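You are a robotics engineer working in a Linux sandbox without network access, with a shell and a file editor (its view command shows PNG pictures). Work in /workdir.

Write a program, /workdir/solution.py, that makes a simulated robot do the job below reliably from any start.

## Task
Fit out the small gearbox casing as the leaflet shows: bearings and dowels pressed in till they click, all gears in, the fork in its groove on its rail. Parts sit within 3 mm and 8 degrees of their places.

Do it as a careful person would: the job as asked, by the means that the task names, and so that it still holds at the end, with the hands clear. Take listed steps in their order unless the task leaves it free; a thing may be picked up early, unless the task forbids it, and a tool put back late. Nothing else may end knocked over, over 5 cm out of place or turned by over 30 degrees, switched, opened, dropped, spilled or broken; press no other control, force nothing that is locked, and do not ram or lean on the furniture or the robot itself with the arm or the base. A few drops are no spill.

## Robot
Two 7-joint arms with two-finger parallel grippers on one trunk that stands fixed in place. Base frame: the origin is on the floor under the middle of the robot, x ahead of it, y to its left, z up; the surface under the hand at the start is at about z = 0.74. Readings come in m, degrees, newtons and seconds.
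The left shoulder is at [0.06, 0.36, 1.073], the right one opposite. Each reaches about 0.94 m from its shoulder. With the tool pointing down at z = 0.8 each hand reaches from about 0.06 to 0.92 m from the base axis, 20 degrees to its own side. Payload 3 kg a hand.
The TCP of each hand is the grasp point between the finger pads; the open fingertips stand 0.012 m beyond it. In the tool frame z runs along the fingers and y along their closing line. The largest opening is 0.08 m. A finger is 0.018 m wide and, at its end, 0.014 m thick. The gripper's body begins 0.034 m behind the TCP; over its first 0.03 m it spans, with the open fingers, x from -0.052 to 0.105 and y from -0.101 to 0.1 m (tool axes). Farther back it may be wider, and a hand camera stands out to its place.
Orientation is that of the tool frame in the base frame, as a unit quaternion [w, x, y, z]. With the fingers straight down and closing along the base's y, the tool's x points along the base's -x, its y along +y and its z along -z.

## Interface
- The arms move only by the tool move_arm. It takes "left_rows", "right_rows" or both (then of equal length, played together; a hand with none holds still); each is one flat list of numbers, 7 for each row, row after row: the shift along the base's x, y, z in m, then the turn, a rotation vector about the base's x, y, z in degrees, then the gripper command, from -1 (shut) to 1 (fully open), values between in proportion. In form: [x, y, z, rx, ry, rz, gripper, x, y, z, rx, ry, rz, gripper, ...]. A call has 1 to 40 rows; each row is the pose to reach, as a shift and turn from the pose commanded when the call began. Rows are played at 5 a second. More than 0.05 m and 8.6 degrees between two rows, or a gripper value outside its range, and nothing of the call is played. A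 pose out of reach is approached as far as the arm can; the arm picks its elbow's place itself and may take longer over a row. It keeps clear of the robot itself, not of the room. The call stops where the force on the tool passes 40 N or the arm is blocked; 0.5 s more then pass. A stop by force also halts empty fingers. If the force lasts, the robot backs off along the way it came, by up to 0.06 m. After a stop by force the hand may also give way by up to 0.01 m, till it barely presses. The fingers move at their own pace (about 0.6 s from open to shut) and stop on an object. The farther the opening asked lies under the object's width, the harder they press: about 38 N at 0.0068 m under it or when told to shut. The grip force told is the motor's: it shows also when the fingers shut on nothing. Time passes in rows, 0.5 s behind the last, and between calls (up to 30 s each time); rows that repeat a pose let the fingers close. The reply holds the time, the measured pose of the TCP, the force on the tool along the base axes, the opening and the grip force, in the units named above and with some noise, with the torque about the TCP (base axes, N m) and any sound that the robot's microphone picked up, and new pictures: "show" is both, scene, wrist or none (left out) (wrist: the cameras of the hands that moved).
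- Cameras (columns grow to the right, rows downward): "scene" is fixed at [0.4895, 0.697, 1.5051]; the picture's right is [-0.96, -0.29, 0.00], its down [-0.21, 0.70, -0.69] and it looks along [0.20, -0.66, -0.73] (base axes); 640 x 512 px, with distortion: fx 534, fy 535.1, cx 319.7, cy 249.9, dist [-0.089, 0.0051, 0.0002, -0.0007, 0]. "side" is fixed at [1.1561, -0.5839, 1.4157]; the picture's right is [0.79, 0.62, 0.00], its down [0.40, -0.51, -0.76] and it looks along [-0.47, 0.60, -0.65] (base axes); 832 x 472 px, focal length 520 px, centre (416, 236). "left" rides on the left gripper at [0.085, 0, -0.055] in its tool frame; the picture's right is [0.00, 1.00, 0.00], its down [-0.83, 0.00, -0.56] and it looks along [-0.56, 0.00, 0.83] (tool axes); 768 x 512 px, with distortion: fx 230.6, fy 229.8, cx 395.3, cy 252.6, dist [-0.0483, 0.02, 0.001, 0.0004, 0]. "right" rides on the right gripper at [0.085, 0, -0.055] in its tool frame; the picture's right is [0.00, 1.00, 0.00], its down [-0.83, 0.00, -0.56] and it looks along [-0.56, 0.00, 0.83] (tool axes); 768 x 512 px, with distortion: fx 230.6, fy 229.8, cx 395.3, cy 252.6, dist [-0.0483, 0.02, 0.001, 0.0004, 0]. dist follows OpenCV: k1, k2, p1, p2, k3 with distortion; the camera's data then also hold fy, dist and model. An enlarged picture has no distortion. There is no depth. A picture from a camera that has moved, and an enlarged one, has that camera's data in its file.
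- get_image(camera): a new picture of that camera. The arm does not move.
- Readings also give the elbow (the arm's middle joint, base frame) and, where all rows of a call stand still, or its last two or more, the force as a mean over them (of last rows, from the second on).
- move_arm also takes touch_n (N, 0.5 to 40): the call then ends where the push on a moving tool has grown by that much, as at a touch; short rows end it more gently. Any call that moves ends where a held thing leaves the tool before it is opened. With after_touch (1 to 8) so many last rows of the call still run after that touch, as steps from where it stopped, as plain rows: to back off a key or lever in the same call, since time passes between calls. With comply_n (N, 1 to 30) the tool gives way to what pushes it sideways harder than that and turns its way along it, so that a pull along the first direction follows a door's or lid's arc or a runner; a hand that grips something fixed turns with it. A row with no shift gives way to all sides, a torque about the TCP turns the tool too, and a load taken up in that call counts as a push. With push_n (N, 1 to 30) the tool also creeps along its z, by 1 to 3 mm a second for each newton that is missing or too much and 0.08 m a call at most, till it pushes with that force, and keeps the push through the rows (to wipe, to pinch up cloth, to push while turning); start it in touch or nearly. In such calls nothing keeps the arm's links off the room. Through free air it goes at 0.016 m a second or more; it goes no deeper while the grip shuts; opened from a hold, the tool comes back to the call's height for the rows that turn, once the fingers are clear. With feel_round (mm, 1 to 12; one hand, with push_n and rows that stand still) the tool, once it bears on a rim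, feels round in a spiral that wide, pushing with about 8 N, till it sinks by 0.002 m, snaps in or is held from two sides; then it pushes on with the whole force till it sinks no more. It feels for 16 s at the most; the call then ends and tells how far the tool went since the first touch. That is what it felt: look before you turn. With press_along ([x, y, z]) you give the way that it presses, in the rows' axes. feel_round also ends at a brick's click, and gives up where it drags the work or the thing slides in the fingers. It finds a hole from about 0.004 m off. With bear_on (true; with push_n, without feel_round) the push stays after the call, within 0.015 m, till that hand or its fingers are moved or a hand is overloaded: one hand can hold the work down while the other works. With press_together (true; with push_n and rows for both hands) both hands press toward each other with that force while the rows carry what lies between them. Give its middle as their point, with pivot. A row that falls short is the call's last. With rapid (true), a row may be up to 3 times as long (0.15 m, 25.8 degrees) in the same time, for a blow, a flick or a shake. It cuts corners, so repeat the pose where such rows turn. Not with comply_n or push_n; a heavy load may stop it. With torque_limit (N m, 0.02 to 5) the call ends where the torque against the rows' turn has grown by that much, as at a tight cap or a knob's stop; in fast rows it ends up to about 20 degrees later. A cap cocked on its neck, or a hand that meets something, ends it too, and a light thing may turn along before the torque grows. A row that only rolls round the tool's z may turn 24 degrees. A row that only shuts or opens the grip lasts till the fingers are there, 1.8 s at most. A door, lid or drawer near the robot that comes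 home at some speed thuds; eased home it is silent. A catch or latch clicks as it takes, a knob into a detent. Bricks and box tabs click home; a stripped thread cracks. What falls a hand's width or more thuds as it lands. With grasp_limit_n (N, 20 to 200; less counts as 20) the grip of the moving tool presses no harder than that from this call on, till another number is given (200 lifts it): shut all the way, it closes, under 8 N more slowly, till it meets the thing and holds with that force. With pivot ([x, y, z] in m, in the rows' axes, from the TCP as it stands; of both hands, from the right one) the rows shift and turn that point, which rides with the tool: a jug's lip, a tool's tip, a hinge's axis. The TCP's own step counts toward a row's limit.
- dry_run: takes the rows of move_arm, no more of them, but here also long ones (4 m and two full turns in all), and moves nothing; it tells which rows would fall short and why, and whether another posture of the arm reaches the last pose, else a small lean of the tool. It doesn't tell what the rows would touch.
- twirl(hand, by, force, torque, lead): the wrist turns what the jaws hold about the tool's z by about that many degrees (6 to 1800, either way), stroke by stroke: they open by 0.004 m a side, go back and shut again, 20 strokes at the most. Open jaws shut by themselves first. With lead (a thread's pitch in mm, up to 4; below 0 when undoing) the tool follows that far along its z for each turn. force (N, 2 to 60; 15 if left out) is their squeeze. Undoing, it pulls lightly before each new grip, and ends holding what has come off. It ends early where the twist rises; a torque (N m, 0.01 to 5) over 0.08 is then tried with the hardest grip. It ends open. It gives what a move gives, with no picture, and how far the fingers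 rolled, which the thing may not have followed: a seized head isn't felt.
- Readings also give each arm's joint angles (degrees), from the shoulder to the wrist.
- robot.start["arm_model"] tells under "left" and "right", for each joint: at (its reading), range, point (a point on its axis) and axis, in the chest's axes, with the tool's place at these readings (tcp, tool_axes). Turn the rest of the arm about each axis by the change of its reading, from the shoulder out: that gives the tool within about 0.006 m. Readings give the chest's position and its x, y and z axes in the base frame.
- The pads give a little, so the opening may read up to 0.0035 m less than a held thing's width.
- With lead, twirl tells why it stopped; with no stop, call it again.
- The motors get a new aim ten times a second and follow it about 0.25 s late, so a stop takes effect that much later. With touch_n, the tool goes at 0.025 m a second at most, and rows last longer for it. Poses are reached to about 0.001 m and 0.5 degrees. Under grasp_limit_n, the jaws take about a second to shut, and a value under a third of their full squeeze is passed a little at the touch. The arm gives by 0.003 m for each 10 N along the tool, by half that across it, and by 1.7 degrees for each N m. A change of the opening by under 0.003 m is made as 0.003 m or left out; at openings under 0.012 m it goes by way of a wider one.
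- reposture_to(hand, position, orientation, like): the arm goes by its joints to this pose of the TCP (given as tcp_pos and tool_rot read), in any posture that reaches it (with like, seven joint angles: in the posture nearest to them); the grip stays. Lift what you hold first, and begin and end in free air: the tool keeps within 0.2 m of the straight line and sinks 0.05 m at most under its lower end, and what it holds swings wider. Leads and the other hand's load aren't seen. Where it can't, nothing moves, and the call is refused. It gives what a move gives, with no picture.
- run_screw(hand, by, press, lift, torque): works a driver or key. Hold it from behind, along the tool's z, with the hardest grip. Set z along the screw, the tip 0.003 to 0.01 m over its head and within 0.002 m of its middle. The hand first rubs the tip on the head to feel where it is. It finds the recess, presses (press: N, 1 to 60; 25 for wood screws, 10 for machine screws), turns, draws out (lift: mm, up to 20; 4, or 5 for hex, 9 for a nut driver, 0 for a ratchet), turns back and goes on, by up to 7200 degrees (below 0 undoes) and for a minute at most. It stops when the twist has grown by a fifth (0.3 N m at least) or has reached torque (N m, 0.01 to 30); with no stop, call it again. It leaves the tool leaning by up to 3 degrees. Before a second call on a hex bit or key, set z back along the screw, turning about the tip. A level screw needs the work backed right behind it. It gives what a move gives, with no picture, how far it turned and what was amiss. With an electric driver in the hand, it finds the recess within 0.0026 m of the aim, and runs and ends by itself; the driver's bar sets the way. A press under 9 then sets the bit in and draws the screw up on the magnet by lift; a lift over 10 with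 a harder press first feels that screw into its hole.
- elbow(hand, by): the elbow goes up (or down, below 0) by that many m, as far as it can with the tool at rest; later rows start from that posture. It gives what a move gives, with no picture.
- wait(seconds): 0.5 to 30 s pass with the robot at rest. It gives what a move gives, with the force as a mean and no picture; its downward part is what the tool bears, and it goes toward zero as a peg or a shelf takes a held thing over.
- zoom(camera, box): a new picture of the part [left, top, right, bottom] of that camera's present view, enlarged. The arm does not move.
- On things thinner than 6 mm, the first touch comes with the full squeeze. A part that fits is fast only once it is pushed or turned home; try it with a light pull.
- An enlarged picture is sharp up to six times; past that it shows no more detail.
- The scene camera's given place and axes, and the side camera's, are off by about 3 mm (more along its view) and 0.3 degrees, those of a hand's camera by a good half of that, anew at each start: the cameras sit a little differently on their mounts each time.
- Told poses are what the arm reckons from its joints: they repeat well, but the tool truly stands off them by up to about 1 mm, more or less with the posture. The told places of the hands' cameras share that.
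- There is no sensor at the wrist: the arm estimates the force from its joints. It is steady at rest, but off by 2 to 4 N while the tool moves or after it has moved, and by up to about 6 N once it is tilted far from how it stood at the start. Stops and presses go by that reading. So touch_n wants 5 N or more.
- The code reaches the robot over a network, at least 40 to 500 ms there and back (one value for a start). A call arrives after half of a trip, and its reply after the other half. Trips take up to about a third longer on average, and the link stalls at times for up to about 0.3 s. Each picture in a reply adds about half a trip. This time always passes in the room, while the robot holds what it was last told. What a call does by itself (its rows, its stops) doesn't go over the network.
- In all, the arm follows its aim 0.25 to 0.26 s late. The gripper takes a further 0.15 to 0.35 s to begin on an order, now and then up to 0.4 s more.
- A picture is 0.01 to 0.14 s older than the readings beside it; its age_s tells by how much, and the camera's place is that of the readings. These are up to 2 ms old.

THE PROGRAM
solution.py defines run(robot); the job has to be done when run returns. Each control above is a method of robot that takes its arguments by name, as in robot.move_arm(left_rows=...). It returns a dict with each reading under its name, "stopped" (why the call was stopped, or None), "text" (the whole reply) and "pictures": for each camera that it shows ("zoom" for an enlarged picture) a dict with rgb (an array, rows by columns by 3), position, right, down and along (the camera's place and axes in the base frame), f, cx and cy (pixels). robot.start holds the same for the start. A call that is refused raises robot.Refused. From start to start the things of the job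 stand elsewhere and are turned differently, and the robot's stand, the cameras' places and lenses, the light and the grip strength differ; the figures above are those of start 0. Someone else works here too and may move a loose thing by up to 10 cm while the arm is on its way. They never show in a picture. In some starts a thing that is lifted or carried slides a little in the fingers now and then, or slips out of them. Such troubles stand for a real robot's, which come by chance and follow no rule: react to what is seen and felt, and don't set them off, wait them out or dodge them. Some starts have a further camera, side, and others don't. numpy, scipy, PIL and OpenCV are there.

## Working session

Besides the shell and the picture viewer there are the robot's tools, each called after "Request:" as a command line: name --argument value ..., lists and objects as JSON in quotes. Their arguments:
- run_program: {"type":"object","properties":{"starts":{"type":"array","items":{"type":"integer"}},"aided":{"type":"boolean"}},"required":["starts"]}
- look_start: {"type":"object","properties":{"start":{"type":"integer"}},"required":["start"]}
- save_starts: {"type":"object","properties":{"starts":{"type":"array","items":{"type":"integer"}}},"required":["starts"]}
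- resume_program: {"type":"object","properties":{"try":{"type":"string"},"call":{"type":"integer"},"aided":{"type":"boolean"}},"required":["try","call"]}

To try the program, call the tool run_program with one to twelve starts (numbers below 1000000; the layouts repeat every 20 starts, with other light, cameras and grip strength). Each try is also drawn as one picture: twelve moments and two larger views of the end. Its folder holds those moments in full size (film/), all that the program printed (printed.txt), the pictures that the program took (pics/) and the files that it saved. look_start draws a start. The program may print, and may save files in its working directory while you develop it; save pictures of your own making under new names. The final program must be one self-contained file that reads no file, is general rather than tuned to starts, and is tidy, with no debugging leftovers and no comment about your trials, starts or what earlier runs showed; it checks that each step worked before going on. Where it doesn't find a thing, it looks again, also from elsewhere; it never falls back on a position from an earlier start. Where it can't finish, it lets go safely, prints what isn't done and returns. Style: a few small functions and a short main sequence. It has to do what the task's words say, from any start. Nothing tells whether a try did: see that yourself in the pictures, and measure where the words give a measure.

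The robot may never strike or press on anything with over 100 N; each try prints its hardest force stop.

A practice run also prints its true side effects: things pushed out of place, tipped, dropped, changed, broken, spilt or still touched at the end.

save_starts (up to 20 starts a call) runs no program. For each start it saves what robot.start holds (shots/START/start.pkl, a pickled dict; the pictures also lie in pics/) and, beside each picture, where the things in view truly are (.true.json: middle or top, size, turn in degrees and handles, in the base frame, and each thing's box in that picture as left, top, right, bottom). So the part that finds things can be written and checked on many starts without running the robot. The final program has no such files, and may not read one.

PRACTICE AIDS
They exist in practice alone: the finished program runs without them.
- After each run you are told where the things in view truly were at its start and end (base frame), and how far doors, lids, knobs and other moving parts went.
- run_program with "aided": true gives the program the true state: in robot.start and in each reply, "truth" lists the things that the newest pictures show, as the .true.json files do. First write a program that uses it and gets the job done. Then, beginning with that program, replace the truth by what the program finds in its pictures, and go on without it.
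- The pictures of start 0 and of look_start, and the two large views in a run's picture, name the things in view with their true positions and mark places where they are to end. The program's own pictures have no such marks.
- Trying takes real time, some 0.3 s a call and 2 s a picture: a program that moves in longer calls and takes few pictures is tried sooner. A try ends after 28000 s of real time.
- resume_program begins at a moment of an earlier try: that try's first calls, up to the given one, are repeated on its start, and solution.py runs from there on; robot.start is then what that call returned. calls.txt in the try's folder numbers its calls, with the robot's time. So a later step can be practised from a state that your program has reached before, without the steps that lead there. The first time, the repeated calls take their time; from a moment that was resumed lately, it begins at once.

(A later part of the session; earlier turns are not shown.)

```bash
cd /workdir; ls; wc -l src/*; cat src/a_vision.py src/b_models.py
```

```text
__pycache__
ba.py
ba2.py
build.py
ccal.py
dev.py
ds.py
dv.py
ed.py
fcal.py
fdiag.py
feval.pkl
feval.py
fix.pkl
fset.py
lg.py
lib0.py
m1.png
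m2.png
mont.py
mount19.npy
mount19b.npy
p1.txt
p2.txt
pcal.py
pics
runs
shots
show.sh
solution.py
src
src_v1
start0
t1.py
t2.py
tab.py
tarm.py
tdet.py
tlay.py
tomo.py
tplan.py
x1.py
  255 src/a_vision.py
  176 src/b_models.py
  167 src/c_detect.py
  166 src/d_arm.py
  146 src/e_plan.py
  177 src/f_bench.py
  258 src/g_work.py
   36 src/h_main.py
   68 src/z_debug.py
 1449 total
"""Fits out the small gearbox casing. Lengths are in mm and angles in degrees, in the base frame."""
import contextlib
import functools
import itertools
from typing import NamedTuple

import cv2
import numpy as np
from scipy.spatial.transform import Rotation

UP = np.array([0.0, 0.0, 1.0])
CAMERA_AT = np.array([85.0, 0.0, -55.0])
CAMERA_AXES = np.array([[0, 1, 0], [-0.82693, 0, -0.56231], [-0.56231, 0, 0.82693]])


def unit(v):
    return v / np.maximum(np.linalg.norm(v, axis=-1, keepdims=True), 1e-9)


def turn(rotvec):
    return Rotation.from_rotvec(np.array(rotvec, float), degrees=True).as_matrix()


class Trouble(Exception):
    """A step has not worked out."""


class Pose:
    """A rigid placement; calling it maps local points to the outer frame."""

    def __init__(self, pos=(0, 0, 0), rot=np.eye(3)):
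        self.pos, self.rot = np.array(pos, float), np.array(rot, float)

    def __call__(self, pts):
        return np.asarray(pts, float) @ self.rot.T + self.pos

    def __mul__(self, other):
        return Pose(self(other.pos), self.rot @ other.rot)

    def inv(self):
        return Pose(-self.pos @ self.rot, self.rot.T)

    def shifted(self, by):
        return Pose(self.pos + by, self.rot)

    def raised(self, by):
        return self.shifted(by * UP)

    def angle_to(self, other):
        return float(np.degrees(Rotation.from_matrix(self.rot.T @ other.rot).magnitude()))

    @property
    def yaw(self):
        return float(np.degrees(np.arctan2(self.rot[1, 0], self.rot[0, 0])))

    @property
    def axis(self):
        return self.rot[:, 2]

    @property
    def tilt(self):
        return float(np.degrees(np.arccos(np.clip(self.rot[2, 2], -1, 1))))


def circle(r, z, weight=1, dark=0, x=0, y=0):
    """Edge samples: rows of point, tangent, weight and dark side (1 inside, -1 outside, 0 either)."""
    a = np.linspace(0, 2 * np.pi, int(np.clip(3 * r, 16, 64)), endpoint=False)
    c, s, one = np.cos(a), np.sin(a), np.ones_like(a)
    return np.c_[x + r * c, y + r * s, z * one, -s, c, 0 * a, weight * one, dark * one]


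def line(a, b, weight=1, dark=0, step=2):
    a, b = np.array(a, float), np.array(b, float)
    n = max(1, round(np.linalg.norm(b - a) / step))
    return np.c_[a + np.outer((np.arange(n) + 0.5) / n, b - a), np.tile([*unit(b - a), weight, dark], (n, 1))]


def spaced(first, last, step):
    return np.linspace(first, last, 1 + int(np.ceil(abs(last - first) / step)))


def disc(radius, z, step, filled):
    return np.array([(r * np.cos(a), r * np.sin(a), z) for r in (spaced(0, radius, step) if filled else [radius])
                     for a in spaced(0, 2 * np.pi, step / max(r, 0.1))])


def placed(edges, pose):
    return np.c_[pose(edges[:, :3]), edges[:, 3:6] @ pose.rot.T, edges[:, 6:]]


def contrast(change, dark):
    """How much a change of log colour looks like an edge with that dark side."""
    r, g, b = change[..., 0], change[..., 1], change[..., 2]
    mean = (r + g + b) / 3
    return np.sqrt(mean ** 2 + (r - g) ** 2 + (b - g) ** 2) * (mean * dark >= 0)


class View:
    """A picture without distortion and the camera that took it."""

    def __init__(self, picture, eye_fix=np.zeros(3)):
        self.rgb = np.ascontiguousarray(picture['rgb'])
        self.f, self.centre = picture['f'], np.array([picture['cx'], picture['cy']])
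        self.axes = Rotation.from_matrix([picture[k] for k in ('right', 'down', 'along')]).as_matrix()
        rot = self.axes.T @ CAMERA_AXES
        self.tool = Pose(1000 * np.array(picture['position']) - rot @ CAMERA_AT, rot)
        self.eye = self.tool(CAMERA_AT + eye_fix)
        self.log = np.log(self.rgb.astype(np.float32) + 20)
        self.blurs = {}

    def project(self, pts):
        q = (pts - self.eye) @ self.axes.T
        return (self.centre + self.f * q[..., :2] / np.maximum(q[..., 2:], 1)).astype(np.float32)

    def scale(self, point):
        """Pixels for each mm at that point."""
        return self.f / max((point - self.eye) @ self.axes[2], 1)

    def shows(self, pts):
        uv = self.project(pts)
        return np.all((uv > 3) & (uv < np.array(self.rgb.shape[1::-1]) - 4), axis=-1)

    def ground_point(self, uv, z):
        ray = np.append((np.array(uv) - self.centre) / self.f, 1) @ self.axes
        return self.eye + ray * (z - self.eye[2]) / min(ray[2], -1e-3)

    def blurred(self, sigma):
        level = max(0, round(2 * np.log2(sigma / 0.8)))
        if level not in self.blurs:
            self.blurs[level] = cv2.GaussianBlur(self.log, (0, 0), 0.8 * 2 ** (level / 2))
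        return self.blurs[level]

    def colours(self):
        """How grey, red and bronze each pixel is, as against the wood around."""
        r, g, b = cv2.split(cv2.GaussianBlur(np.log(self.rgb.astype(np.float32) + 3), (0, 0), 1.2))
        warm = r - b - np.percentile((r - b)[::4, ::4], 70)
        red = np.clip((r - 2 * g + b - 0.3) / 0.3, 0, 1)
        dark = np.clip((np.median(g[::4, ::4]) - g - 0.6) / 0.3, 0, 0.5) * (1 - red)
        yellow = np.clip((g - b - np.median((g - b)[::4, ::4]) - 0.3) / 0.3, 0, 1) * (1 - red)
        return {'grey': np.maximum(np.clip((-warm - 0.13) / 0.15, 0, 1), dark), 'red': red,
                'bronze': np.maximum(yellow, np.clip((g - np.log(205)) / 0.1, 0, 1), dtype=np.float32)}

    def sample(self, image, pts):
        return cv2.remap(image, self.project(pts), None, cv2.INTER_LINEAR, borderMode=cv2.BORDER_REPLICATE)

    def lengths(self, edges):
        """What share of its length each edge sample shows."""
        return np.linalg.norm(np.cross(edges[:, 3:6], unit(edges[:, :3] - self.eye)), axis=1)

    def find_edges(self, edges, reach):
        """For each edge sample: the way across it, how far off the picture's edge lies, and its clearness."""
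        pts, tangents = edges[:, :3], edges[:, 3:6]
        across = unit(np.cross(pts - self.eye, tangents))
        scale = self.scale(pts.mean(0))
        step = max(reach / 5, 0.5 / scale)
        offsets = np.arange(-12, 13) * step
        blurred = self.blurred(0.8 * step * scale)
        rays = pts[:, None] + offsets[:, None] * across[:, None]
        profile = sum(self.sample(blurred, rays + k * tangents[:, None]) for k in (-0.4, 0, 0.4)) / 3
        slope = contrast(profile[:, 2:] - profile[:, :-2], edges[:, 7:])
        before, here, after = slope[:, :-2], slope[:, 1:-1], slope[:, 2:]
        clear = here / (here + 0.06) * (here >= before) * (here >= after)
        best = np.arange(len(pts)), (clear * np.exp(-0.5 * (offsets[2:-2] / (6 * step)) ** 2)).argmax(1)
        nudge = 0.5 * (before - after)[best] / np.minimum((before - 2 * here + after)[best], -1e-6)
        return across, offsets[2:-2][best[1]] + step * np.clip(nudge, -1, 1), clear[best]

    def sweep(self, edges, reach):
        """The shift across the line of sight, within reach, that lays the edge samples best on the picture."""
        middle = edges[:, :3].mean(0)
        step = max(reach / 10, 0.3)
        sight = unit(middle - self.eye)
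        side = unit(np.cross(self.axes[1], sight))
        shifts = np.mgrid[-reach:reach + 0.01:step, -reach:reach + 0.01:step].reshape(2, -1).T
        shifts = shifts @ np.array([side, np.cross(sight, side)])
        across = step * 0.8 * unit(np.cross(edges[:, :3] - self.eye, edges[:, 3:6]))
        blurred = self.blurred(0.6 * step * self.scale(middle))
        pts = edges[:, :3] + shifts[:, None]
        slope = contrast(self.sample(blurred, pts + across) - self.sample(blurred, pts - across), edges[:, 7])
        return shifts[(slope / (slope + 0.25) @ edges[:, 6]).argmax()]

    def visible(self, shape, pose, screens=()):
        """The shape's edge samples that are in the picture and not behind one of the screens."""
        edges = placed(shape.outline(pose.inv()(self.eye)), pose)
        edges = edges[self.shows(edges[:, :3])]
        for screen, at in screens:
            edges = edges[~screen.hides(at.inv()(edges[:, :3]), at.inv()(self.eye))]
        return edges


class Shape:
    """Upright cylinders (radius, foot, top, edge weight, x, y) with further edges drawn on them."""

    def __init__(self, solids, marks=(), dark=0):
        self.solids = np.array([(*s, 0, 0)[:6] for s in solids], float)
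        self.dark = dark
        rims = [circle(r, z, w, 0, x, y) for r, *ends, w, x, y in self.solids if w for z in ends]
        self.edges = np.vstack([*rims, *marks])
        self.height = self.solids[:, 2].max()
        self.skin = np.vstack([circle(r, z, x=x, y=y)[:, :3] for r, foot, top, _, x, y in self.solids
                               for z in np.linspace(foot, top, 2 + int((top - foot) / 6))])

    def cloud(self, step):
        """Points all over the surface, about a step apart."""
        return np.vstack([(x, y, 0) + disc(r, z, step, filled=z in (foot, top)) for r, foot, top, _, x, y in self.solids
                          for z in spaced(foot, top, step)])

    def hides(self, pts, eye):
        r, foot, top, _, x, y = self.solids.T[:, :, None]
        dx, dy, dz = (eye - pts).T + 1e-9
        px, py = pts[:, 0] - x, pts[:, 1] - y
        one, other = (foot + 0.1 - pts[:, 2]) / dz, (top - 0.1 - pts[:, 2]) / dz
        enter, leave = np.maximum(np.minimum(one, other), 0), np.minimum(np.maximum(one, other), 1)
        t = np.clip(-(px * dx + py * dy) / (dx * dx + dy * dy), enter, leave)
        return ((enter < leave) & (np.hypot(px + t * dx, py + t * dy) < r - 0.15)).any(0)

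    def outline(self, eye):
        edges = [self.edges]
        for r, foot, top, weight, x, y in self.solids:
            away = np.hypot(eye[0] - x, eye[1] - y)
            if weight and away > r and top - foot > 3:
                for side in (-1, 1):
                    a = np.arctan2(eye[1] - y, eye[0] - x) + side * np.arccos(r / away)
                    at = x + r * np.cos(a), y + r * np.sin(a)
                    edges.append(line((*at, foot), (*at, top), weight, side * self.dark))
        edges = np.vstack(edges)
        return edges[~self.hides(edges[:, :3], eye)]


def fit(views, shape, pose, spread, frame=None, screens=(), reaches=(1.2, 0.7, 0.4, 0.3)):
    """Refines a pose on the pictures' edges; spread says how far it may be off along and about the frame's axes.

    Returns the pose and the share of the shape's edges that the pictures bear out.
    """
    frame = frame or Pose(pose((0, 0, shape.height / 2)))
    now, x = pose, np.zeros(6)
    for reach in reaches:
        rows = []
        for view in views:
            edges = view.visible(shape, now, screens)
            if len(edges) > 5:
                across, off, clear = view.find_edges(edges, reach)
                lever = np.radians(np.cross(edges[:, :3] - frame.pos, across))
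                slopes = np.c_[across @ frame.rot, lever @ frame.rot]
                blur = max(0.5 * reach, 0.7 / view.scale(frame.pos))
                rows.append(np.c_[slopes, off + slopes @ x, clear, edges[:, 6], blur / edges[:, 6]])
        if not rows:
            return pose, 0
        rows = np.vstack(rows)
        slopes, (off, clear, weight, slack) = rows[:, :6], rows[:, 6:].T
        for _ in range(5):
            agree = clear / (1 + ((off - slopes @ x) / slack) ** 2)
            weighted = slopes.T * agree / (2 * slack) ** 2
            x = np.linalg.solve(weighted @ slopes + np.diag(1 / np.square(spread)), weighted @ off)
        now = frame * Pose(x[:3], turn(x[3:])) * frame.inv() * pose
    return now, float(agree @ weight / weight.sum())


class Fork(Shape):
    """The selector fork: a hub, and a two-pronged plate that points along x."""

    HALF = [(8.5, 6.2), (23.5, 11), (34.5, 20), (50, 20), (50, 15.5), (46.5, 13.3), (37, 13.3), (28.5, 6), (28.5, 0)]
    UNDER, OVER = 12.6, 17.6

    def __init__(self):
        plate = [(r, self.UNDER, self.OVER, 0, x, k * y) for r, x, y in
                 ((6, 14, 0), (7.5, 21, 0), (3, 29, 11), (3, 35, 15.5), (3, 41, 16.6), (3, 47, 17)) for k in (1, -1)]
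        corners = self.HALF + [(x, -y) for x, y in self.HALF[-2::-1]]
        self.rim = np.vstack([line((*a, 0), (*b, 0)) for a, b in zip(corners, corners[1:])])
        super().__init__([(10.35, 0.85, 27.1, 1)] + plate,
                         [circle(6.2, 28.1), circle(5.3, 27, dark=1), placed(self.rim, Pose(self.OVER * UP))])

    def outline(self, eye):
        facing = (np.cross(UP, self.rim[:, 3:6]) * (eye - self.rim[:, :3])).sum(1) > 0
        under = placed(self.rim[facing], Pose(self.UNDER * UP))
        return np.vstack([super().outline(eye), under[~self.hides(under[:, :3], eye)]])


class Kind:
    """A kind of part.

    Its colour shows at the core's rings (radius, height, x). A good fit from afar reaches the usual quality. It can
    rest at the tilts given. It is gripped with the TCP at that height on its axis, where it has that width.
    """

    def __init__(self, name, shape, colour, core, usual, tilts, grip, width, fill=0.7, two_way=False):
        self.name, self.shape, self.colour, self.usual, self.tilts = name, shape, colour, usual, tilts
        self.grip, self.width, self.fill, self.two_way = grip, width, fill, two_way
        self.core = np.vstack([circle(r, z, x=x)[::3, :3] for r, z, x in [(*c, 0)[:3] for c in core]])
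        self.rim = shape.skin[np.hypot(*shape.skin[:, :2].T).argmax()]
        self.cloud = shape.cloud(1.5)
        self.size = np.ptp(self.cloud, axis=0).max()


BIG_BEARING = Kind(
    'red bearing',
    Shape([(19.96, 0.8, 11, 0.6)], [circle(16.5, 11.1), circle(12, 11.25), circle(8.5, 11.25), circle(19.2, 12, 0.6)]),
    'red', core=[(14.2, 11.2)], usual=0.62, tilts=(0, 22, 45), grip=17.5, width=40, fill=0.4, two_way=True)
SMALL_BEARING = Kind(
    'small bearing',
    Shape([(15.95, 0.7, 9, 0.6)],
          [circle(13, 9.05, dark=1), circle(9, 9.25, dark=-1), circle(6, 9.25), circle(15.2, 10.05, 0.6)]),
    'grey', core=[(11, 9.2)], usual=0.6, tilts=(0, 22, 45), grip=16.5, width=32, fill=0.4, two_way=True)
MAGNET = Kind(
    'ring magnet', Shape([(10.93, 0.8, 9.25, 1)], [circle(4.4, 9.25)], dark=1),
    'grey', core=[(8, 10)], usual=0.64, tilts=(0, 30), grip=14.5, width=22, two_way=True)
REVERSE_GEAR = Kind(
    'reverse gear', Shape([(17, 0, 12, 0.3)], [circle(13, 12, dark=-1), circle(7.9, 12, dark=1), circle(5.3, 12)]),
    'grey', core=[(6.6, 12), (15, 12)], usual=0.68, tilts=(0, 22, 45), grip=14.5, width=33.5, fill=0.4, two_way=True)
WHEEL = Kind(
    'final drive wheel',
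    Shape([(8.1, 0, 19, 1), (11.5, 19, 22.5, 1), (39.3, 23.8, 37.9, 0.3), (12.95, 38.6, 47.2, 1),
           (9.03, 48.5, 70.5, 0.7)], [circle(8.15, 72, 0.7)]),
    'grey', core=[(20, 37), (34, 37)], usual=0.53, tilts=(0, 18, 38), grip=66, width=18)
LAYSHAFT = Kind(
    'layshaft',
    Shape([(5.6, 0, 19, 1), (7.5, 19, 22, 0), (13, 22.5, 39, 0.3), (29.3, 42.5, 53.1, 0.3), (6.97, 53.8, 74.4, 1)],
          [circle(6.15, 75.7)]),
    'grey', core=[(13, 52), (24, 52)], usual=0.51, tilts=(0, 20, 60), grip=70, width=14)
DRIVE_SHAFT = Kind(
    'drive shaft',
    Shape([(5.6, 0, 19, 1), (8.5, 19, 39, 1), (16.9, 39, 53.9, 0.3), (9, 54, 59, 0), (17.95, 59.5, 62.9, 1),
           (12.5, 63, 72, 0.5), (17.95, 71.9, 75.1, 1), (7.47, 76.5, 100.5, 0.7)], [circle(6.65, 101.8, 0.7)]),
    'grey', core=[(12, 74), (3, 62), (3, 90)], usual=0.44, tilts=(0, 86), grip=93, width=15, fill=0.5)
FORK = Kind(
    'selector fork', Fork(),
    'bronze', core=[(7, 26), (5, 16, 20), (1, 16, 26)], usual=0.55, tilts=(0, 18, 34), grip=24, width=21, fill=0.5)
RAIL = Kind(
    'selector rail', Shape([(5, 1, 88.9, 1)], [circle(3.9, 0), circle(3.9, 90.4)]),
    'grey', core=[(2, 89)], usual=0.5, tilts=(0, 90), grip=86, width=10, two_way=True)
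DOWEL = Kind(
    'dowel', Shape([(4.9, 0.95, 21.05, 1)], [circle(3.9, 0), circle(3.9, 22)], dark=1),
    'grey', core=[(2, 6), (2, 16)], usual=0.55, tilts=(0, 90), grip=18, width=10, two_way=True)

# The casing's frame lies on the table under the middle bearing seat, with y toward the big seat.
TABLE_Z = 740.0
BIG_SEAT, MIDDLE_SEAT, THIRD_SEAT = (0, 51.9), (0, -0.05), (0, -46.15)
RAIL_BOSS, POST, PIN = (0, -88.2), (34.03, -46.2), (-42.95, -22.1)
NEAR_BOSS, FAR_BOSS, RIBS = (-55.95, -104.15), (62.15, 85.7), [(-48, -95), (52, 80)]
LUGS = [(-75.8, -17.8), (-64, 42.35), (-40.3, 97.55), (17.15, 110.4), (69.6, 8.3), (71.4, -52.3), (36, -102.05),
        (-17.4, -119.2), (-59.4, -74.75)]
WALL = [(-71, -25), (-66, 10), (-58, 55), (-45, 82), (-20, 100), (5, 105), (28, 96), (45, 75), (53, 45), (60, 0),
        (66, -35), (58, -62), (30, -98), (10, -116), (-8, -118), (-25, -104), (-56, -66), (-68, -45)]
RINGS = [(BIG_SEAT, 20.25), (MIDDLE_SEAT, 16.27), (THIRD_SEAT, 16.27)]
CASING = Shape(
    [(9.5, 12, 71.3, 0, *RAIL_BOSS), (8, 12, 60.4, 0, *POST), (4.8, 60, 78, 0, *POST), (3.6, 28, 40, 0, *PIN)]
    + [(9.5, 12, 55.2, 0, *at) for at in (NEAR_BOSS, FAR_BOSS)] + [(6.5, 12, 55.5, 0, *at) for at in LUGS]
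    + [(6, 12, 52, 0, *at) for at in RIBS] + [(r + 4, 20, 36, 0, *at) for at, r in RINGS],
    [circle(r, z, weight, dark, *at) for places, z, outer, inner in (
        (LUGS, 55.65, 6.55, 3.1), ([NEAR_BOSS, FAR_BOSS], 55.3, 9.45, 5.33), ([RAIL_BOSS], 71.35, 9.5, 5.25))
     for at in places for r, weight, dark in ((outer, 0.7, 0), (inner, 1, 1))]
    + [circle(r + more, 36.2, weight, 0, *at) for at, r in RINGS for more, weight in ((0, 0.8), (4.05, 0.5))]
    + [circle(4.05, 78.6, 1, 0, *POST), circle(2.9, 40.25, 1, 0, *PIN)])
# The board and what is fixed on it: x and y limits, and the height of the top.
FIXTURES = [(-165, 95, -325, 315, 12), (-135, 65, 135, 305, 33), (-140, -50, -295, -255, 20),
            (50.5, 59.5, -284.5, -275.5, 26)]


class Seat(NamedTuple):
    """A place for a part in the casing's frame: the height of its foot when home and when it first enters."""

    name: str
    kind: Kind
    at: tuple
    foot: float
    mouth: float
    pressed: bool = False

    @property
    def pose(self):
        return Pose((*self.at, self.foot), turn(90 * UP))


JOB = [Seat('red bearing', BIG_BEARING, BIG_SEAT, 28, 36.2, pressed=True),
       Seat('middle bearing', SMALL_BEARING, MIDDLE_SEAT, 30, 36.2, pressed=True),
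       Seat('third bearing', SMALL_BEARING, THIRD_SEAT, 30, 36.2, pressed=True),
       Seat('ring magnet', MAGNET, PIN, 28, 40.2),
       Seat('final drive wheel', WHEEL, BIG_SEAT, 21.5, 40),
       Seat('layshaft', LAYSHAFT, MIDDLE_SEAT, 21.5, 40),
       Seat('reverse gear', REVERSE_GEAR, POST, 60.6, 78.6),
       Seat('drive shaft', DRIVE_SHAFT, THIRD_SEAT, 21.5, 40),
       Seat('selector fork', FORK, RAIL_BOSS, 71.8, 79),
       Seat('selector rail', RAIL, RAIL_BOSS, 32, 100),
       Seat('far dowel', DOWEL, FAR_BOSS, 44, 55.3, pressed=True),
       Seat('near dowel', DOWEL, NEAR_BOSS, 44, 55.3, pressed=True)]
# Holes where a part can be stood to take it anew.
STANDS = [Seat('near boss', DOWEL, NEAR_BOSS, 44.7, 55.3), Seat('wheel hole', WHEEL, (-90, 250), 13.5, 33),
          Seat('rail hole', RAIL, (-95, 160), 12, 33)]
STANDS += [Seat('shaft hole', kind, at, 13.5, 33) for kind in (LAYSHAFT, DRIVE_SHAFT) for at in ((15, 170), (25, 260))]


def in_casing(pts, margin=0):
    """Which of these points of the casing's frame lie within its wall, seen from above."""
    corners = np.array(WALL, float)
    sides = unit(np.roll(corners, -1, 0) - corners)
    offsets = pts[..., None, :2] - corners
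    return (sides[:, 0] * offsets[..., 1] - sides[:, 1] * offsets[..., 0] < margin).all(-1)


def ground(casing, pts):
    """The height of what is fixed under these points."""
    local = casing.inv()(pts)
    x, y = local[..., 0], local[..., 1]
    height = 20.0 * in_casing(local)
    for x0, x1, y0, y1, top in FIXTURES:
        height = np.maximum(height, top * ((x0 <= x) & (x <= x1) & (y0 <= y) & (y <= y1)))
    return casing.pos[2] + height


def box_points(x0, x1, y1, z0, z1, step):
    """Points on the sides and the far end of a box in the tool frame that reaches from y = 0 to y1."""
    box = np.stack(np.meshgrid(spaced(x0, x1, step), spaced(0, y1, step), spaced(z0, z1, step)), -1).reshape(-1, 3)
    return box[((box == (x0, y1, z1)) | (box == (x1, y1, z1))).any(1)]


@functools.cache
def hand_points(opening):
    """Points on the hand in the tool frame: tapering fingers, body, the box on it, camera, its bracket and wrist."""
    finger = box_points(-9, 9, 14.5, -34, 12, 3)
    finger[:, 1] = opening / 2 + finger[:, 1] * (1 + (12 - finger[:, 2]) / 55)
    half = np.vstack([finger, box_points(-23, 23, 101, -110, -34, 10), box_points(-52, -23, 35, -110, -42, 10),
                      box_points(60, 105, 25, -90, -47, 10), box_points(23, 60, 20, -110, -60, 10),
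                      box_points(-48, 48, 40, -260, -80, 16)])
    return np.vstack([half, half * (1, -1, 1)])


@functools.cache
def hand_screen(opening):
    """The hand as a shape that hides things from its camera."""
    finger = [(4.5, -6, 11, x, out) for out in (4, 10.5) for x in (-5, 5)] + [(11, -22, -6, 0, 13), (11, -36, -22, 0, 17)]
    return Shape([(r, z0, z1, 0, x, k * (opening / 2 + out)) for k in (1, -1) for r, z0, z1, x, out in finger]
                 + [(24, -110, -34, 0, 0, y) for y in range(-80, 81, 20)], [circle(1, 0)])
```

```bash
cd /workdir; cat src/c_detect.py src/d_arm.py
```

```text
def find_casing(view):
    """The casing's pose from its grey outline and then its edges, and how well the picture bears it out."""
    cells = np.mgrid[-380:381:2, -380:381:2]
    middle = view.ground_point(np.array(view.rgb.shape[1::-1]) / 2, TABLE_Z + 50)
    plane = middle + np.stack([*cells, 0 * cells[0]], -1)
    grey = view.sample(view.colours()['grey'], plane) * view.shows(plane)
    patch = np.stack([*np.mgrid[-150:151:2, -150:151:2], np.zeros((151, 151))], -1)
    tries = []
    for yaw in range(-180, 180, 5):
        local = patch @ turn(yaw * UP)
        template = (2.0 * in_casing(local, 3) - in_casing(local, 25)).astype(np.float32)
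        _, score, _, (j, i) = cv2.minMaxLoc(cv2.matchTemplate(grey, template, cv2.TM_CCORR))
        tries.append((score, yaw, plane[i + 75, j + 75] - 50 * UP))
    results = []
    for _, yaw, pos in sorted(tries, key=lambda t: -t[0])[:5]:
        pose = Pose(pos, turn(yaw * UP))
        pose = pose.shifted(view.sweep(view.visible(CASING, pose), 10))
        results.append(fit([view], CASING, pose, (6, 6, 3, 0.2, 0.2, 4), reaches=(3, 2, 1.4, 1, 0.7)))
    return max(results, key=lambda r: r[1])


class Part:
    """A part where it was seen; a score near 1 is as good a match as is usual for its kind."""

    def __init__(self, kind, pose, score=1.0):
        self.kind, self.pose, self.score = kind, pose, score

    @property
    def middle(self):
        return self.pose(self.kind.core.mean(0))

    def covers(self, other, eye):
        """Whether this part stands in the same place of a picture as the other."""
        pts = other.pose(other.kind.core)
        behind = self.pose.inv()(pts + 150 * unit(pts - eye))
        return self.kind.shape.hides(behind, self.pose.inv()(eye)).mean() > 0.4


class Finder:
    """Looks for loose parts in a picture laid flat on the bench: spots by colour, poses by edge direction, a fit."""

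    CELL, SPAN, LEAST = 1.2, 14, 0.65

    def __init__(self, view, casing, around, radius):
        self.view, self.casing, self.around, self.radius = view, casing, around, radius
        self.colours, half = view.colours(), int((radius + 70) / self.CELL)
        self.corner = np.array([*(around[:2] - half * self.CELL), casing.pos[2] + 20])
        rows, columns = np.mgrid[:2 * half, :2 * half]
        plane = self.corner + self.CELL * np.dstack([rows, columns, 0 * rows])
        shown = view.shows(plane).astype(np.float32)
        log = view.sample(view.blurred(0.7 * self.CELL * view.scale(around)), plane)
        gx, gy = cv2.Sobel(log, -1, 0, 1, scale=0.25), cv2.Sobel(log, -1, 1, 0, scale=0.25)
        slopes = shown * [contrast(gx * np.cos(a) + gy * np.sin(a), 0) for a in np.arange(8) * np.pi / 8]
        self.busy = (slopes / (slopes + 0.25)).max(0)
        layers = [cv2.GaussianBlur(cv2.dilate(self.busy * (s / (slopes.max(0) + 1e-6)) ** 4, np.ones((2, 2))),
                                   (0, 0), 0.7, borderType=cv2.BORDER_REPLICATE) for s in slopes]
        self.masks = {name: shown * view.sample(mask, plane) for name, mask in self.colours.items()}
        layers = np.concatenate([layers - 0.5 * np.mean(layers, 0), list(self.masks.values())]).astype(np.float32)
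        padded = np.pad(layers, ((0, 0), (self.SPAN, self.SPAN), (self.SPAN, self.SPAN)))
        self.windows = np.lib.stride_tricks.sliding_window_view(padded, (2 * self.SPAN + 1,) * 2, (1, 2))

    def at_height(self, pts, z):
        """The points at that height that lie on the same lines of sight."""
        eye = self.view.eye
        return eye + (pts - eye) * (z - eye[2]) / np.minimum(pts[..., 2:] - eye[2], -1)

    def cells(self, pts):
        return (self.at_height(pts, self.corner[2]) - self.corner)[..., :2] / self.CELL

    def windows_at(self, layer, pts):
        return self.windows[(layer, *np.clip(np.rint(self.cells(pts)).astype(int), 0, len(self.busy) - 1).T)]

    def spots(self, colour):
        """The middles of coloured patches with edges in them, large ones first."""
        mask = self.masks[colour] * np.clip(cv2.GaussianBlur(self.busy, (0, 0), 8) / 0.15, 0, 1) ** 2
        spots = []
        for sigma, least in ((20, 0.3), (11, 0.13), (6, 0.25), (2.5, 0.3)):
            level = cv2.GaussianBlur(mask, (0, 0), sigma)
            for cell in np.argwhere((level == cv2.dilate(level, np.ones((15, 15)))) & (level > least)):
                spot = self.corner + self.CELL * np.append(cell, 0)
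                if np.linalg.norm((spot - self.around)[:2]) < self.radius + 20 and all(
                        np.linalg.norm(spot - other) > 9 for other in spots):
                    spots.append(spot)
        return spots

    def guesses(self, kind, tilt, spot):
        """The resting poses with that tilt that put the part's coloured core on the spot."""
        levels = set(np.round(ground(self.casing, spot + 18 * circle(1, 0)[::4, :3]), 1))
        core = kind.core.mean(0)
        reach = kind.rim[0] if kind is FORK else np.sin(np.radians(tilt)) * (kind.shape.height / 2 + 14)
        count = max(8, int(reach)) if reach else 1
        for yaw in np.arange(count) * (180 if kind.two_way and tilt == 90 else 360) / count:
            rot = turn(yaw * UP) @ turn((0, tilt, 0))
            rise = (rot @ core)[2] - (kind.shape.skin @ rot[2]).min()
            for level in levels:
                yield Pose(self.at_height(spot, level + rise) - rot @ core, rot)

    def match(self, kind, pose):
        """Slides a guess over the picture; returns its best score and pose."""
        core = pose(kind.core)
        filled = self.windows_at(8 + list(self.masks).index(kind.colour), core).mean(0) / kind.fill
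        edges = self.view.visible(kind.shape, pose) if filled.max() > 0.7 else []
        if len(edges) < 20:
            return 0, pose
        along = self.cells(edges[:, :3] + edges[:, 3:6]) - self.cells(edges[:, :3])
        layer = np.round(np.arctan2(along[:, 0], -along[:, 1]) / np.pi * 8).astype(int) % 8
        weight = (np.sqrt(edges[:, 6]) * np.linalg.norm(along, axis=1)).astype(np.float32)
        score = np.tensordot(weight / weight.sum(), self.windows_at(layer, edges[:, :3]), 1) * np.minimum(filled, 1)
        shift = self.CELL * np.append(np.subtract(np.unravel_index(score.argmax(), score.shape), self.SPAN), 0)
        middle = core.mean(0)
        pose = pose.shifted(self.at_height(self.at_height(middle, self.corner[2]) + shift, middle[2]) - middle)
        skin = pose(kind.shape.skin[::3])
        rests = abs((skin[:, 2] - ground(self.casing, skin)).min()) < 4
        return score.max() * (1 if rests else 0.9), pose

    def confirm(self, kind, pose):
        """Fits a pose and scores it by its colour and its edges, with those of each direction counting alike."""
        view = self.view
        pose, quality = fit([view], kind.shape, pose, (3, 3, 3, *[300 / kind.size] * 3), reaches=(1.8, 1.2, 0.8, 0.8))
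        if quality < 0.5 * kind.usual:
            return Part(kind, pose, 0)
        edges = view.visible(kind.shape, pose)
        across, off, clear = view.find_edges(edges, 0.8)
        agree = clear / (1 + (off * edges[:, 6] / max(0.4, 0.7 / view.scale(pose.pos))) ** 2)
        weight = edges[:, 6] * view.lengths(edges)
        group = np.rint(np.arctan2(*view.axes[:2] @ across.T) / np.pi * 4).astype(int) % 4
        even = np.mean(np.bincount(group, agree * weight, 4) / (np.bincount(group, weight, 4) + 0.5))
        filled = view.sample(self.colours[kind.colour], pose(kind.core)[None]).mean()
        return Part(kind, pose, min(quality, 1.25 * even) / kind.usual * min(filled / kind.fill, 1))

    def evidence(self, part):
        """How much of the picture a part explains."""
        length = self.view.lengths(self.view.visible(part.kind.shape, part.pose)).sum()
        return (min(part.score, 1.05) - 0.55) * length ** 0.6

    def on_casing(self, spot):
        """Whether the casing itself shows at that spot."""
        rim, foot, eye = self.casing.inv()([*self.at_height(spot, self.casing.pos[2] + np.c_[[55, 25]]), self.view.eye])
        return in_casing(rim, 4) or in_casing(foot) or CASING.hides(foot[None], eye)[0]

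    def parts(self, kinds, hints, known, inside):
        """The parts of those kinds that are seen whole, where the hints say or elsewhere, besides the known ones."""
        view = self.view
        found = [self.confirm(hint.kind, self.match(hint.kind, hint.pose)[1]) for hint in hints
                 if hint.kind in kinds and view.shows(hint.middle)]
        for colour in sorted({kind.colour for kind in kinds}):
            for spot in self.spots(colour):
                probe = Part(DOWEL, Pose(spot - DOWEL.core.mean(0)))
                if any(part.covers(probe, view.eye) for part in known + found if part.score > 0.95):
                    continue
                if colour == 'grey' and not inside and self.on_casing(spot):
                    continue
                for kind in (k for k in kinds if k.colour == colour):
                    best = [max((self.match(kind, pose) for pose in self.guesses(kind, tilt, spot)), key=lambda m: m[0])
                            for tilt in kind.tilts]
                    least = max(0.15, 0.8 * max(score for score, _ in best))
                    found += [self.confirm(kind, pose) for score, pose in best if score > least]
        kept = []
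        for part in sorted((p for p in found if p.score > self.LEAST), key=self.evidence, reverse=True):
            if not any(other.covers(part, view.eye) or part.covers(other, view.eye) for other in kept) and not any(
                    other.covers(part, view.eye) for other in known):
                kept.append(part)
        return [part for part in kept if view.shows(part.pose(part.kind.shape.skin)).all()
                and np.linalg.norm((part.middle - self.around)[:2]) < self.radius
                and np.abs(self.casing.inv()(part.middle)[:2]).max() < 640]


DOWN = np.diag([-1.0, 1, -1])
ZOOM_WIDE, ZOOM_FINGERS = (175, 28, 615, 321), (245, 250, 545, 450)
# Edges of a fully open finger's pad, in the tool frame, and their dark sides.
PAD_EDGES = [((8.25, 49.75, 7.68), (8.34, 49.71, -4.73), -1), ((7.12, 48.39, -5.64), (-8.31, 48.32, -5.69), -1),
             ((-9.4, 47.31, -5.32), (-9.06, 40.38, -5.28), -1), ((8.2, 47.74, 10.01), (8.13, 39.44, 9.81), 1)]


def tool_rot(coords):
    """The tool's axes from the last three of: x, y, z, lean about x and y, and yaw."""
    coords = np.asarray(coords, float)
    return turn(coords[..., 3:] * (1, 1, 0)) @ turn(coords[..., 5:] * UP) @ DOWN


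class Arm:
    """One arm: its readings, motions, camera, and how comfortably it reaches a pose."""

    def __init__(self, robot, side):
        self.robot, self.side, self.sign = robot, side, 1 if side == 'left' else -1
        model = robot.start['arm_model'][side]
        chest = Pose(1000 * np.array(robot.start['chest position']), np.transpose(robot.start['chest axes']))
        self.joints = list(zip(np.array(model['axis']) @ chest.rot.T, chest(1000 * np.array(model['point']))))
        self.zero, self.limits = np.array(model['at']), np.array(model['range']).T
        self.limits[0, 3] += 30
        self.home = chest * Pose(1000 * np.array(model['tcp']), np.transpose(model['tool_axes']))
        self.shoulder = self.joints[0][1]
        self.rest = Pose(self.shoulder + (300, 100 * self.sign, -50), DOWN)
        self.lens = robot.get_image(camera=side)['pictures'][side]
        self.eye_fix, self.opening, self.clicked, self.plan = np.zeros(3), 80.0, False, None
        self.read(robot.start)

    def read(self, reply, aim=None):
        """Takes in the readings. They are coarser than the arm's moves, so an aim that they bear out is kept."""
        w, x, y, z = reply[self.side + '_tool_rot']
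        self.pose = Pose(1000 * np.array(reply[self.side + '_tcp_pos']), Rotation.from_quat((x, y, z, w)).as_matrix())
        self.told = Pose(self.pose.pos, self.pose.rot)  #D
        if aim and np.linalg.norm(aim.pos - self.pose.pos) < 1.3 and not reply['stopped']:
            self.pose.pos = aim.pos
        if aim and aim.angle_to(self.pose) < 1.3:
            self.pose.rot = aim.rot
        self.width, self.force = 1000 * reply[self.side + '_grip_width'], np.array(reply[self.side + '_ft_force'])
        self.clicked |= any(sound in reply['text'].partition('heard:')[2] for sound in ('snap', 'click'))
        self.reply = reply  #D

    def coords(self, pose):
        """Position, lean and yaw of a tool pose, with the yaw counted within the wrist's range."""
        across = np.cross(-UP, pose.axis)
        lean = unit(across) * np.degrees(np.arctan2(np.linalg.norm(across), -pose.axis[2]))
        yaw = Pose(rot=turn(-lean) @ pose.rot @ DOWN).yaw
        middle = self.middle_yaw(pose.pos)
        return np.array([*pose.pos, *lean[:2], middle + (yaw - middle + 180) % 360 - 180])

    def middle_yaw(self, pos):
        out = pos - self.shoulder
        return np.degrees(np.arctan2(out[..., 1], out[..., 0])) - 45 * self.sign

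    def forward(self, angles):
        """The TCP, the tool's axes and the Jacobian for each row of joint angles."""
        rot, pos, axes, points = np.tile(np.eye(3), (len(angles), 1, 1)), np.zeros(3), [], []
        for (axis, point), angle in zip(self.joints, (angles - self.zero).T):
            axes.append(rot @ axis)
            points.append(rot @ point + pos)
            rot = rot @ turn(np.outer(angle, axis))
            pos = points[-1] - rot @ point
        tcp = rot @ self.home.pos + pos
        return tcp, rot @ self.home.rot, np.dstack([np.cross(axes, tcp - points) / 300, axes]).transpose(1, 2, 0)

    def strain(self, poses):
        """For each pose: 0 where the joints keep well off their limits, rising to far over 1 out of reach."""
        home, goals = self.coords(self.home), np.array([self.coords(p) for p in poses])
        (low, high), angles = self.limits, np.tile(self.zero, (len(goals), 1))
        for share in np.minimum(np.arange(1, 21) / 12, 1):
            aims = home + share * (goals - home)
            tcp, rot, jacobian = self.forward(angles)
            error = np.c_[(aims[:, :3] - tcp) / 300, Rotation.from_matrix(tool_rot(aims) @ rot.swapaxes(1, 2)).as_rotvec()]
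            relax = 0.1 * (np.exp((low - angles) / 15) - np.exp((angles - high) / 15))[..., None]
            inverse = jacobian.swapaxes(1, 2) @ np.linalg.inv(jacobian @ jacobian.swapaxes(1, 2) + 0.002 * np.eye(6))
            step = relax + inverse @ (error[..., None] - jacobian @ relax)
            angles = np.clip(angles + np.degrees(step[..., 0]), low, high)
        self.angles = angles  #D
        room = np.minimum(angles - low, high - angles).min(1)
        room = np.minimum(room, 170 - np.abs(goals[:, 5] - self.middle_yaw(goals[:, :3])))
        return 6 * np.clip(1 - room / 35, 0, 2) ** 3 + 300 * np.clip(np.linalg.norm(error, axis=1) - 0.005, 0, 1)

    def effort(self, pose):
        """A small cost for the way to a pose."""
        change = self.coords(pose) - self.coords(self.pose)
        return np.linalg.norm(change[:3]) / 1500 + np.linalg.norm(change[3:]) / 400

    def way(self, start, end, step):
        """The poses after start up to end, at most a step and 7 degrees apart."""
        first, change = self.coords(start), self.coords(end) - self.coords(start)
        count = int(np.ceil(max(np.linalg.norm(change[:3]) / step, np.linalg.norm(change[3:]) / 7, 1)))
        return [Pose(c[:3], tool_rot(c)) for c in first + np.outer(np.arange(1, count + 1) / count, change)]

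    def play(self, poses, **options):
        """Plays one row for each pose; tells whether it ran to the end."""
        rows = [[*(p.pos - self.pose.pos) / 1000, *Rotation.from_matrix(p.rot @ self.pose.rot.T).as_rotvec(degrees=True),
                 np.clip(self.opening / 40 - 1, -1, 1)] for p in poses]
        reply = self.robot.move_arm(**{self.side + '_rows': np.ravel(rows).tolist()}, **options)
        self.read(reply, poses[-1])
        log_play(self, poses, options)  #D
        return not reply['stopped']

    def move(self, *stops, step=40, **options):
        """Goes through these poses and comes to rest; tells whether nothing stopped it."""
        poses = [p for start, end in zip((self.pose, *stops), stops) for p in self.way(start, end, step)] + [stops[-1]]
        return all(self.play(poses[i:i + 18], **options) for i in range(0, len(poses), 18))

    def at(self, pose, slack):
        return np.linalg.norm(pose.pos - self.pose.pos) < slack and self.pose.angle_to(pose) < slack

    def go(self, *stops, step=40):
        """Goes through these poses and takes out what error is left at the last."""
        if not self.move(*stops, step=step):
            raise Trouble('the hand was stopped on its way')
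        if not self.at(stops[-1], 1) and not (self.move(stops[-1], step=10) and self.at(stops[-1], 4)):
            raise Trouble('the hand did not get where it was to go')

    def lower(self, pose, step=2):
        """Goes slowly till it is there or meets something; tells whether it got there."""
        free = self.force
        for _ in range(4):
            if self.move(pose, step=step, touch_n=12) or np.linalg.norm(self.force - free) > 8 or self.let_slip():
                break
        return self.at(pose, 1.5)

    def let_slip(self):
        return self.plan is not None and self.width < 3

    def set_opening(self, opening):
        self.opening = opening
        self.play([self.pose] * 2)

    def picture(self, box):
        view = View(self.robot.zoom(camera=self.side, box=[float(v) for v in box])['pictures']['zoom'], self.eye_fix)
        self.pose = view.tool
        return view

    def look(self, pts, margin=8):
        """An enlarged picture that takes in these points."""
        seen = (self.pose.inv()(pts) - CAMERA_AT) @ CAMERA_AXES.T
        depth = np.maximum(seen[:, 2:], 10)
        uv = (self.lens['cx'], self.lens['cy']) + self.lens['f'] * seen[:, :2] / depth
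        pad, size = self.lens['f'] * margin / depth.mean(), np.array(self.lens['rgb'].shape[1::-1])
        half = np.array([1.5, 1]) * np.clip(((np.ptp(uv, axis=0) / 2 + pad) / (1.5, 1)).max(), 43, 170)
        middle = np.clip((uv.min(0) + uv.max(0)) / 2, half, size - half)
        return self.picture((*(middle - half), *(middle + half)))

    def calibrate(self):
        """Finds how the camera sits from where it sees the open fingers; tells whether it saw them well."""
        self.eye_fix = np.zeros(3)
        view = self.picture(ZOOM_FINGERS)
        pads = [placed(np.vstack([line(np.multiply(a, (1, k, 1)), np.multiply(b, (1, k, 1)), 1, k * dark, step=1.2)
                                  for a, b, dark in PAD_EDGES]), view.tool) for k in (1, -1)]
        sights = [unit(pad[:, :3].mean(0) - view.eye) for pad in pads]
        shift = np.linalg.lstsq(np.vstack([np.eye(3) - np.outer(s, s) for s in sights]),
                                np.hstack([view.sweep(pad, 6) for pad in pads]), rcond=None)[0]
        for reach in (0.6, 0.4, 0.3, 0.3):
            across, off, clear = view.find_edges(placed(np.vstack(pads), Pose(shift)), reach)
            weight = clear / (1 + (2 * off / reach) ** 2)
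            shift += np.linalg.lstsq(across * weight[:, None], off * weight, rcond=None)[0]
        self.eye_fix = -shift @ view.tool.rot
        note('calib', self.side, self.eye_fix, [w.mean() for w in np.split(weight, 2)])  #D
        return min(w.mean() for w in np.split(weight, 2)) > 0.45
```

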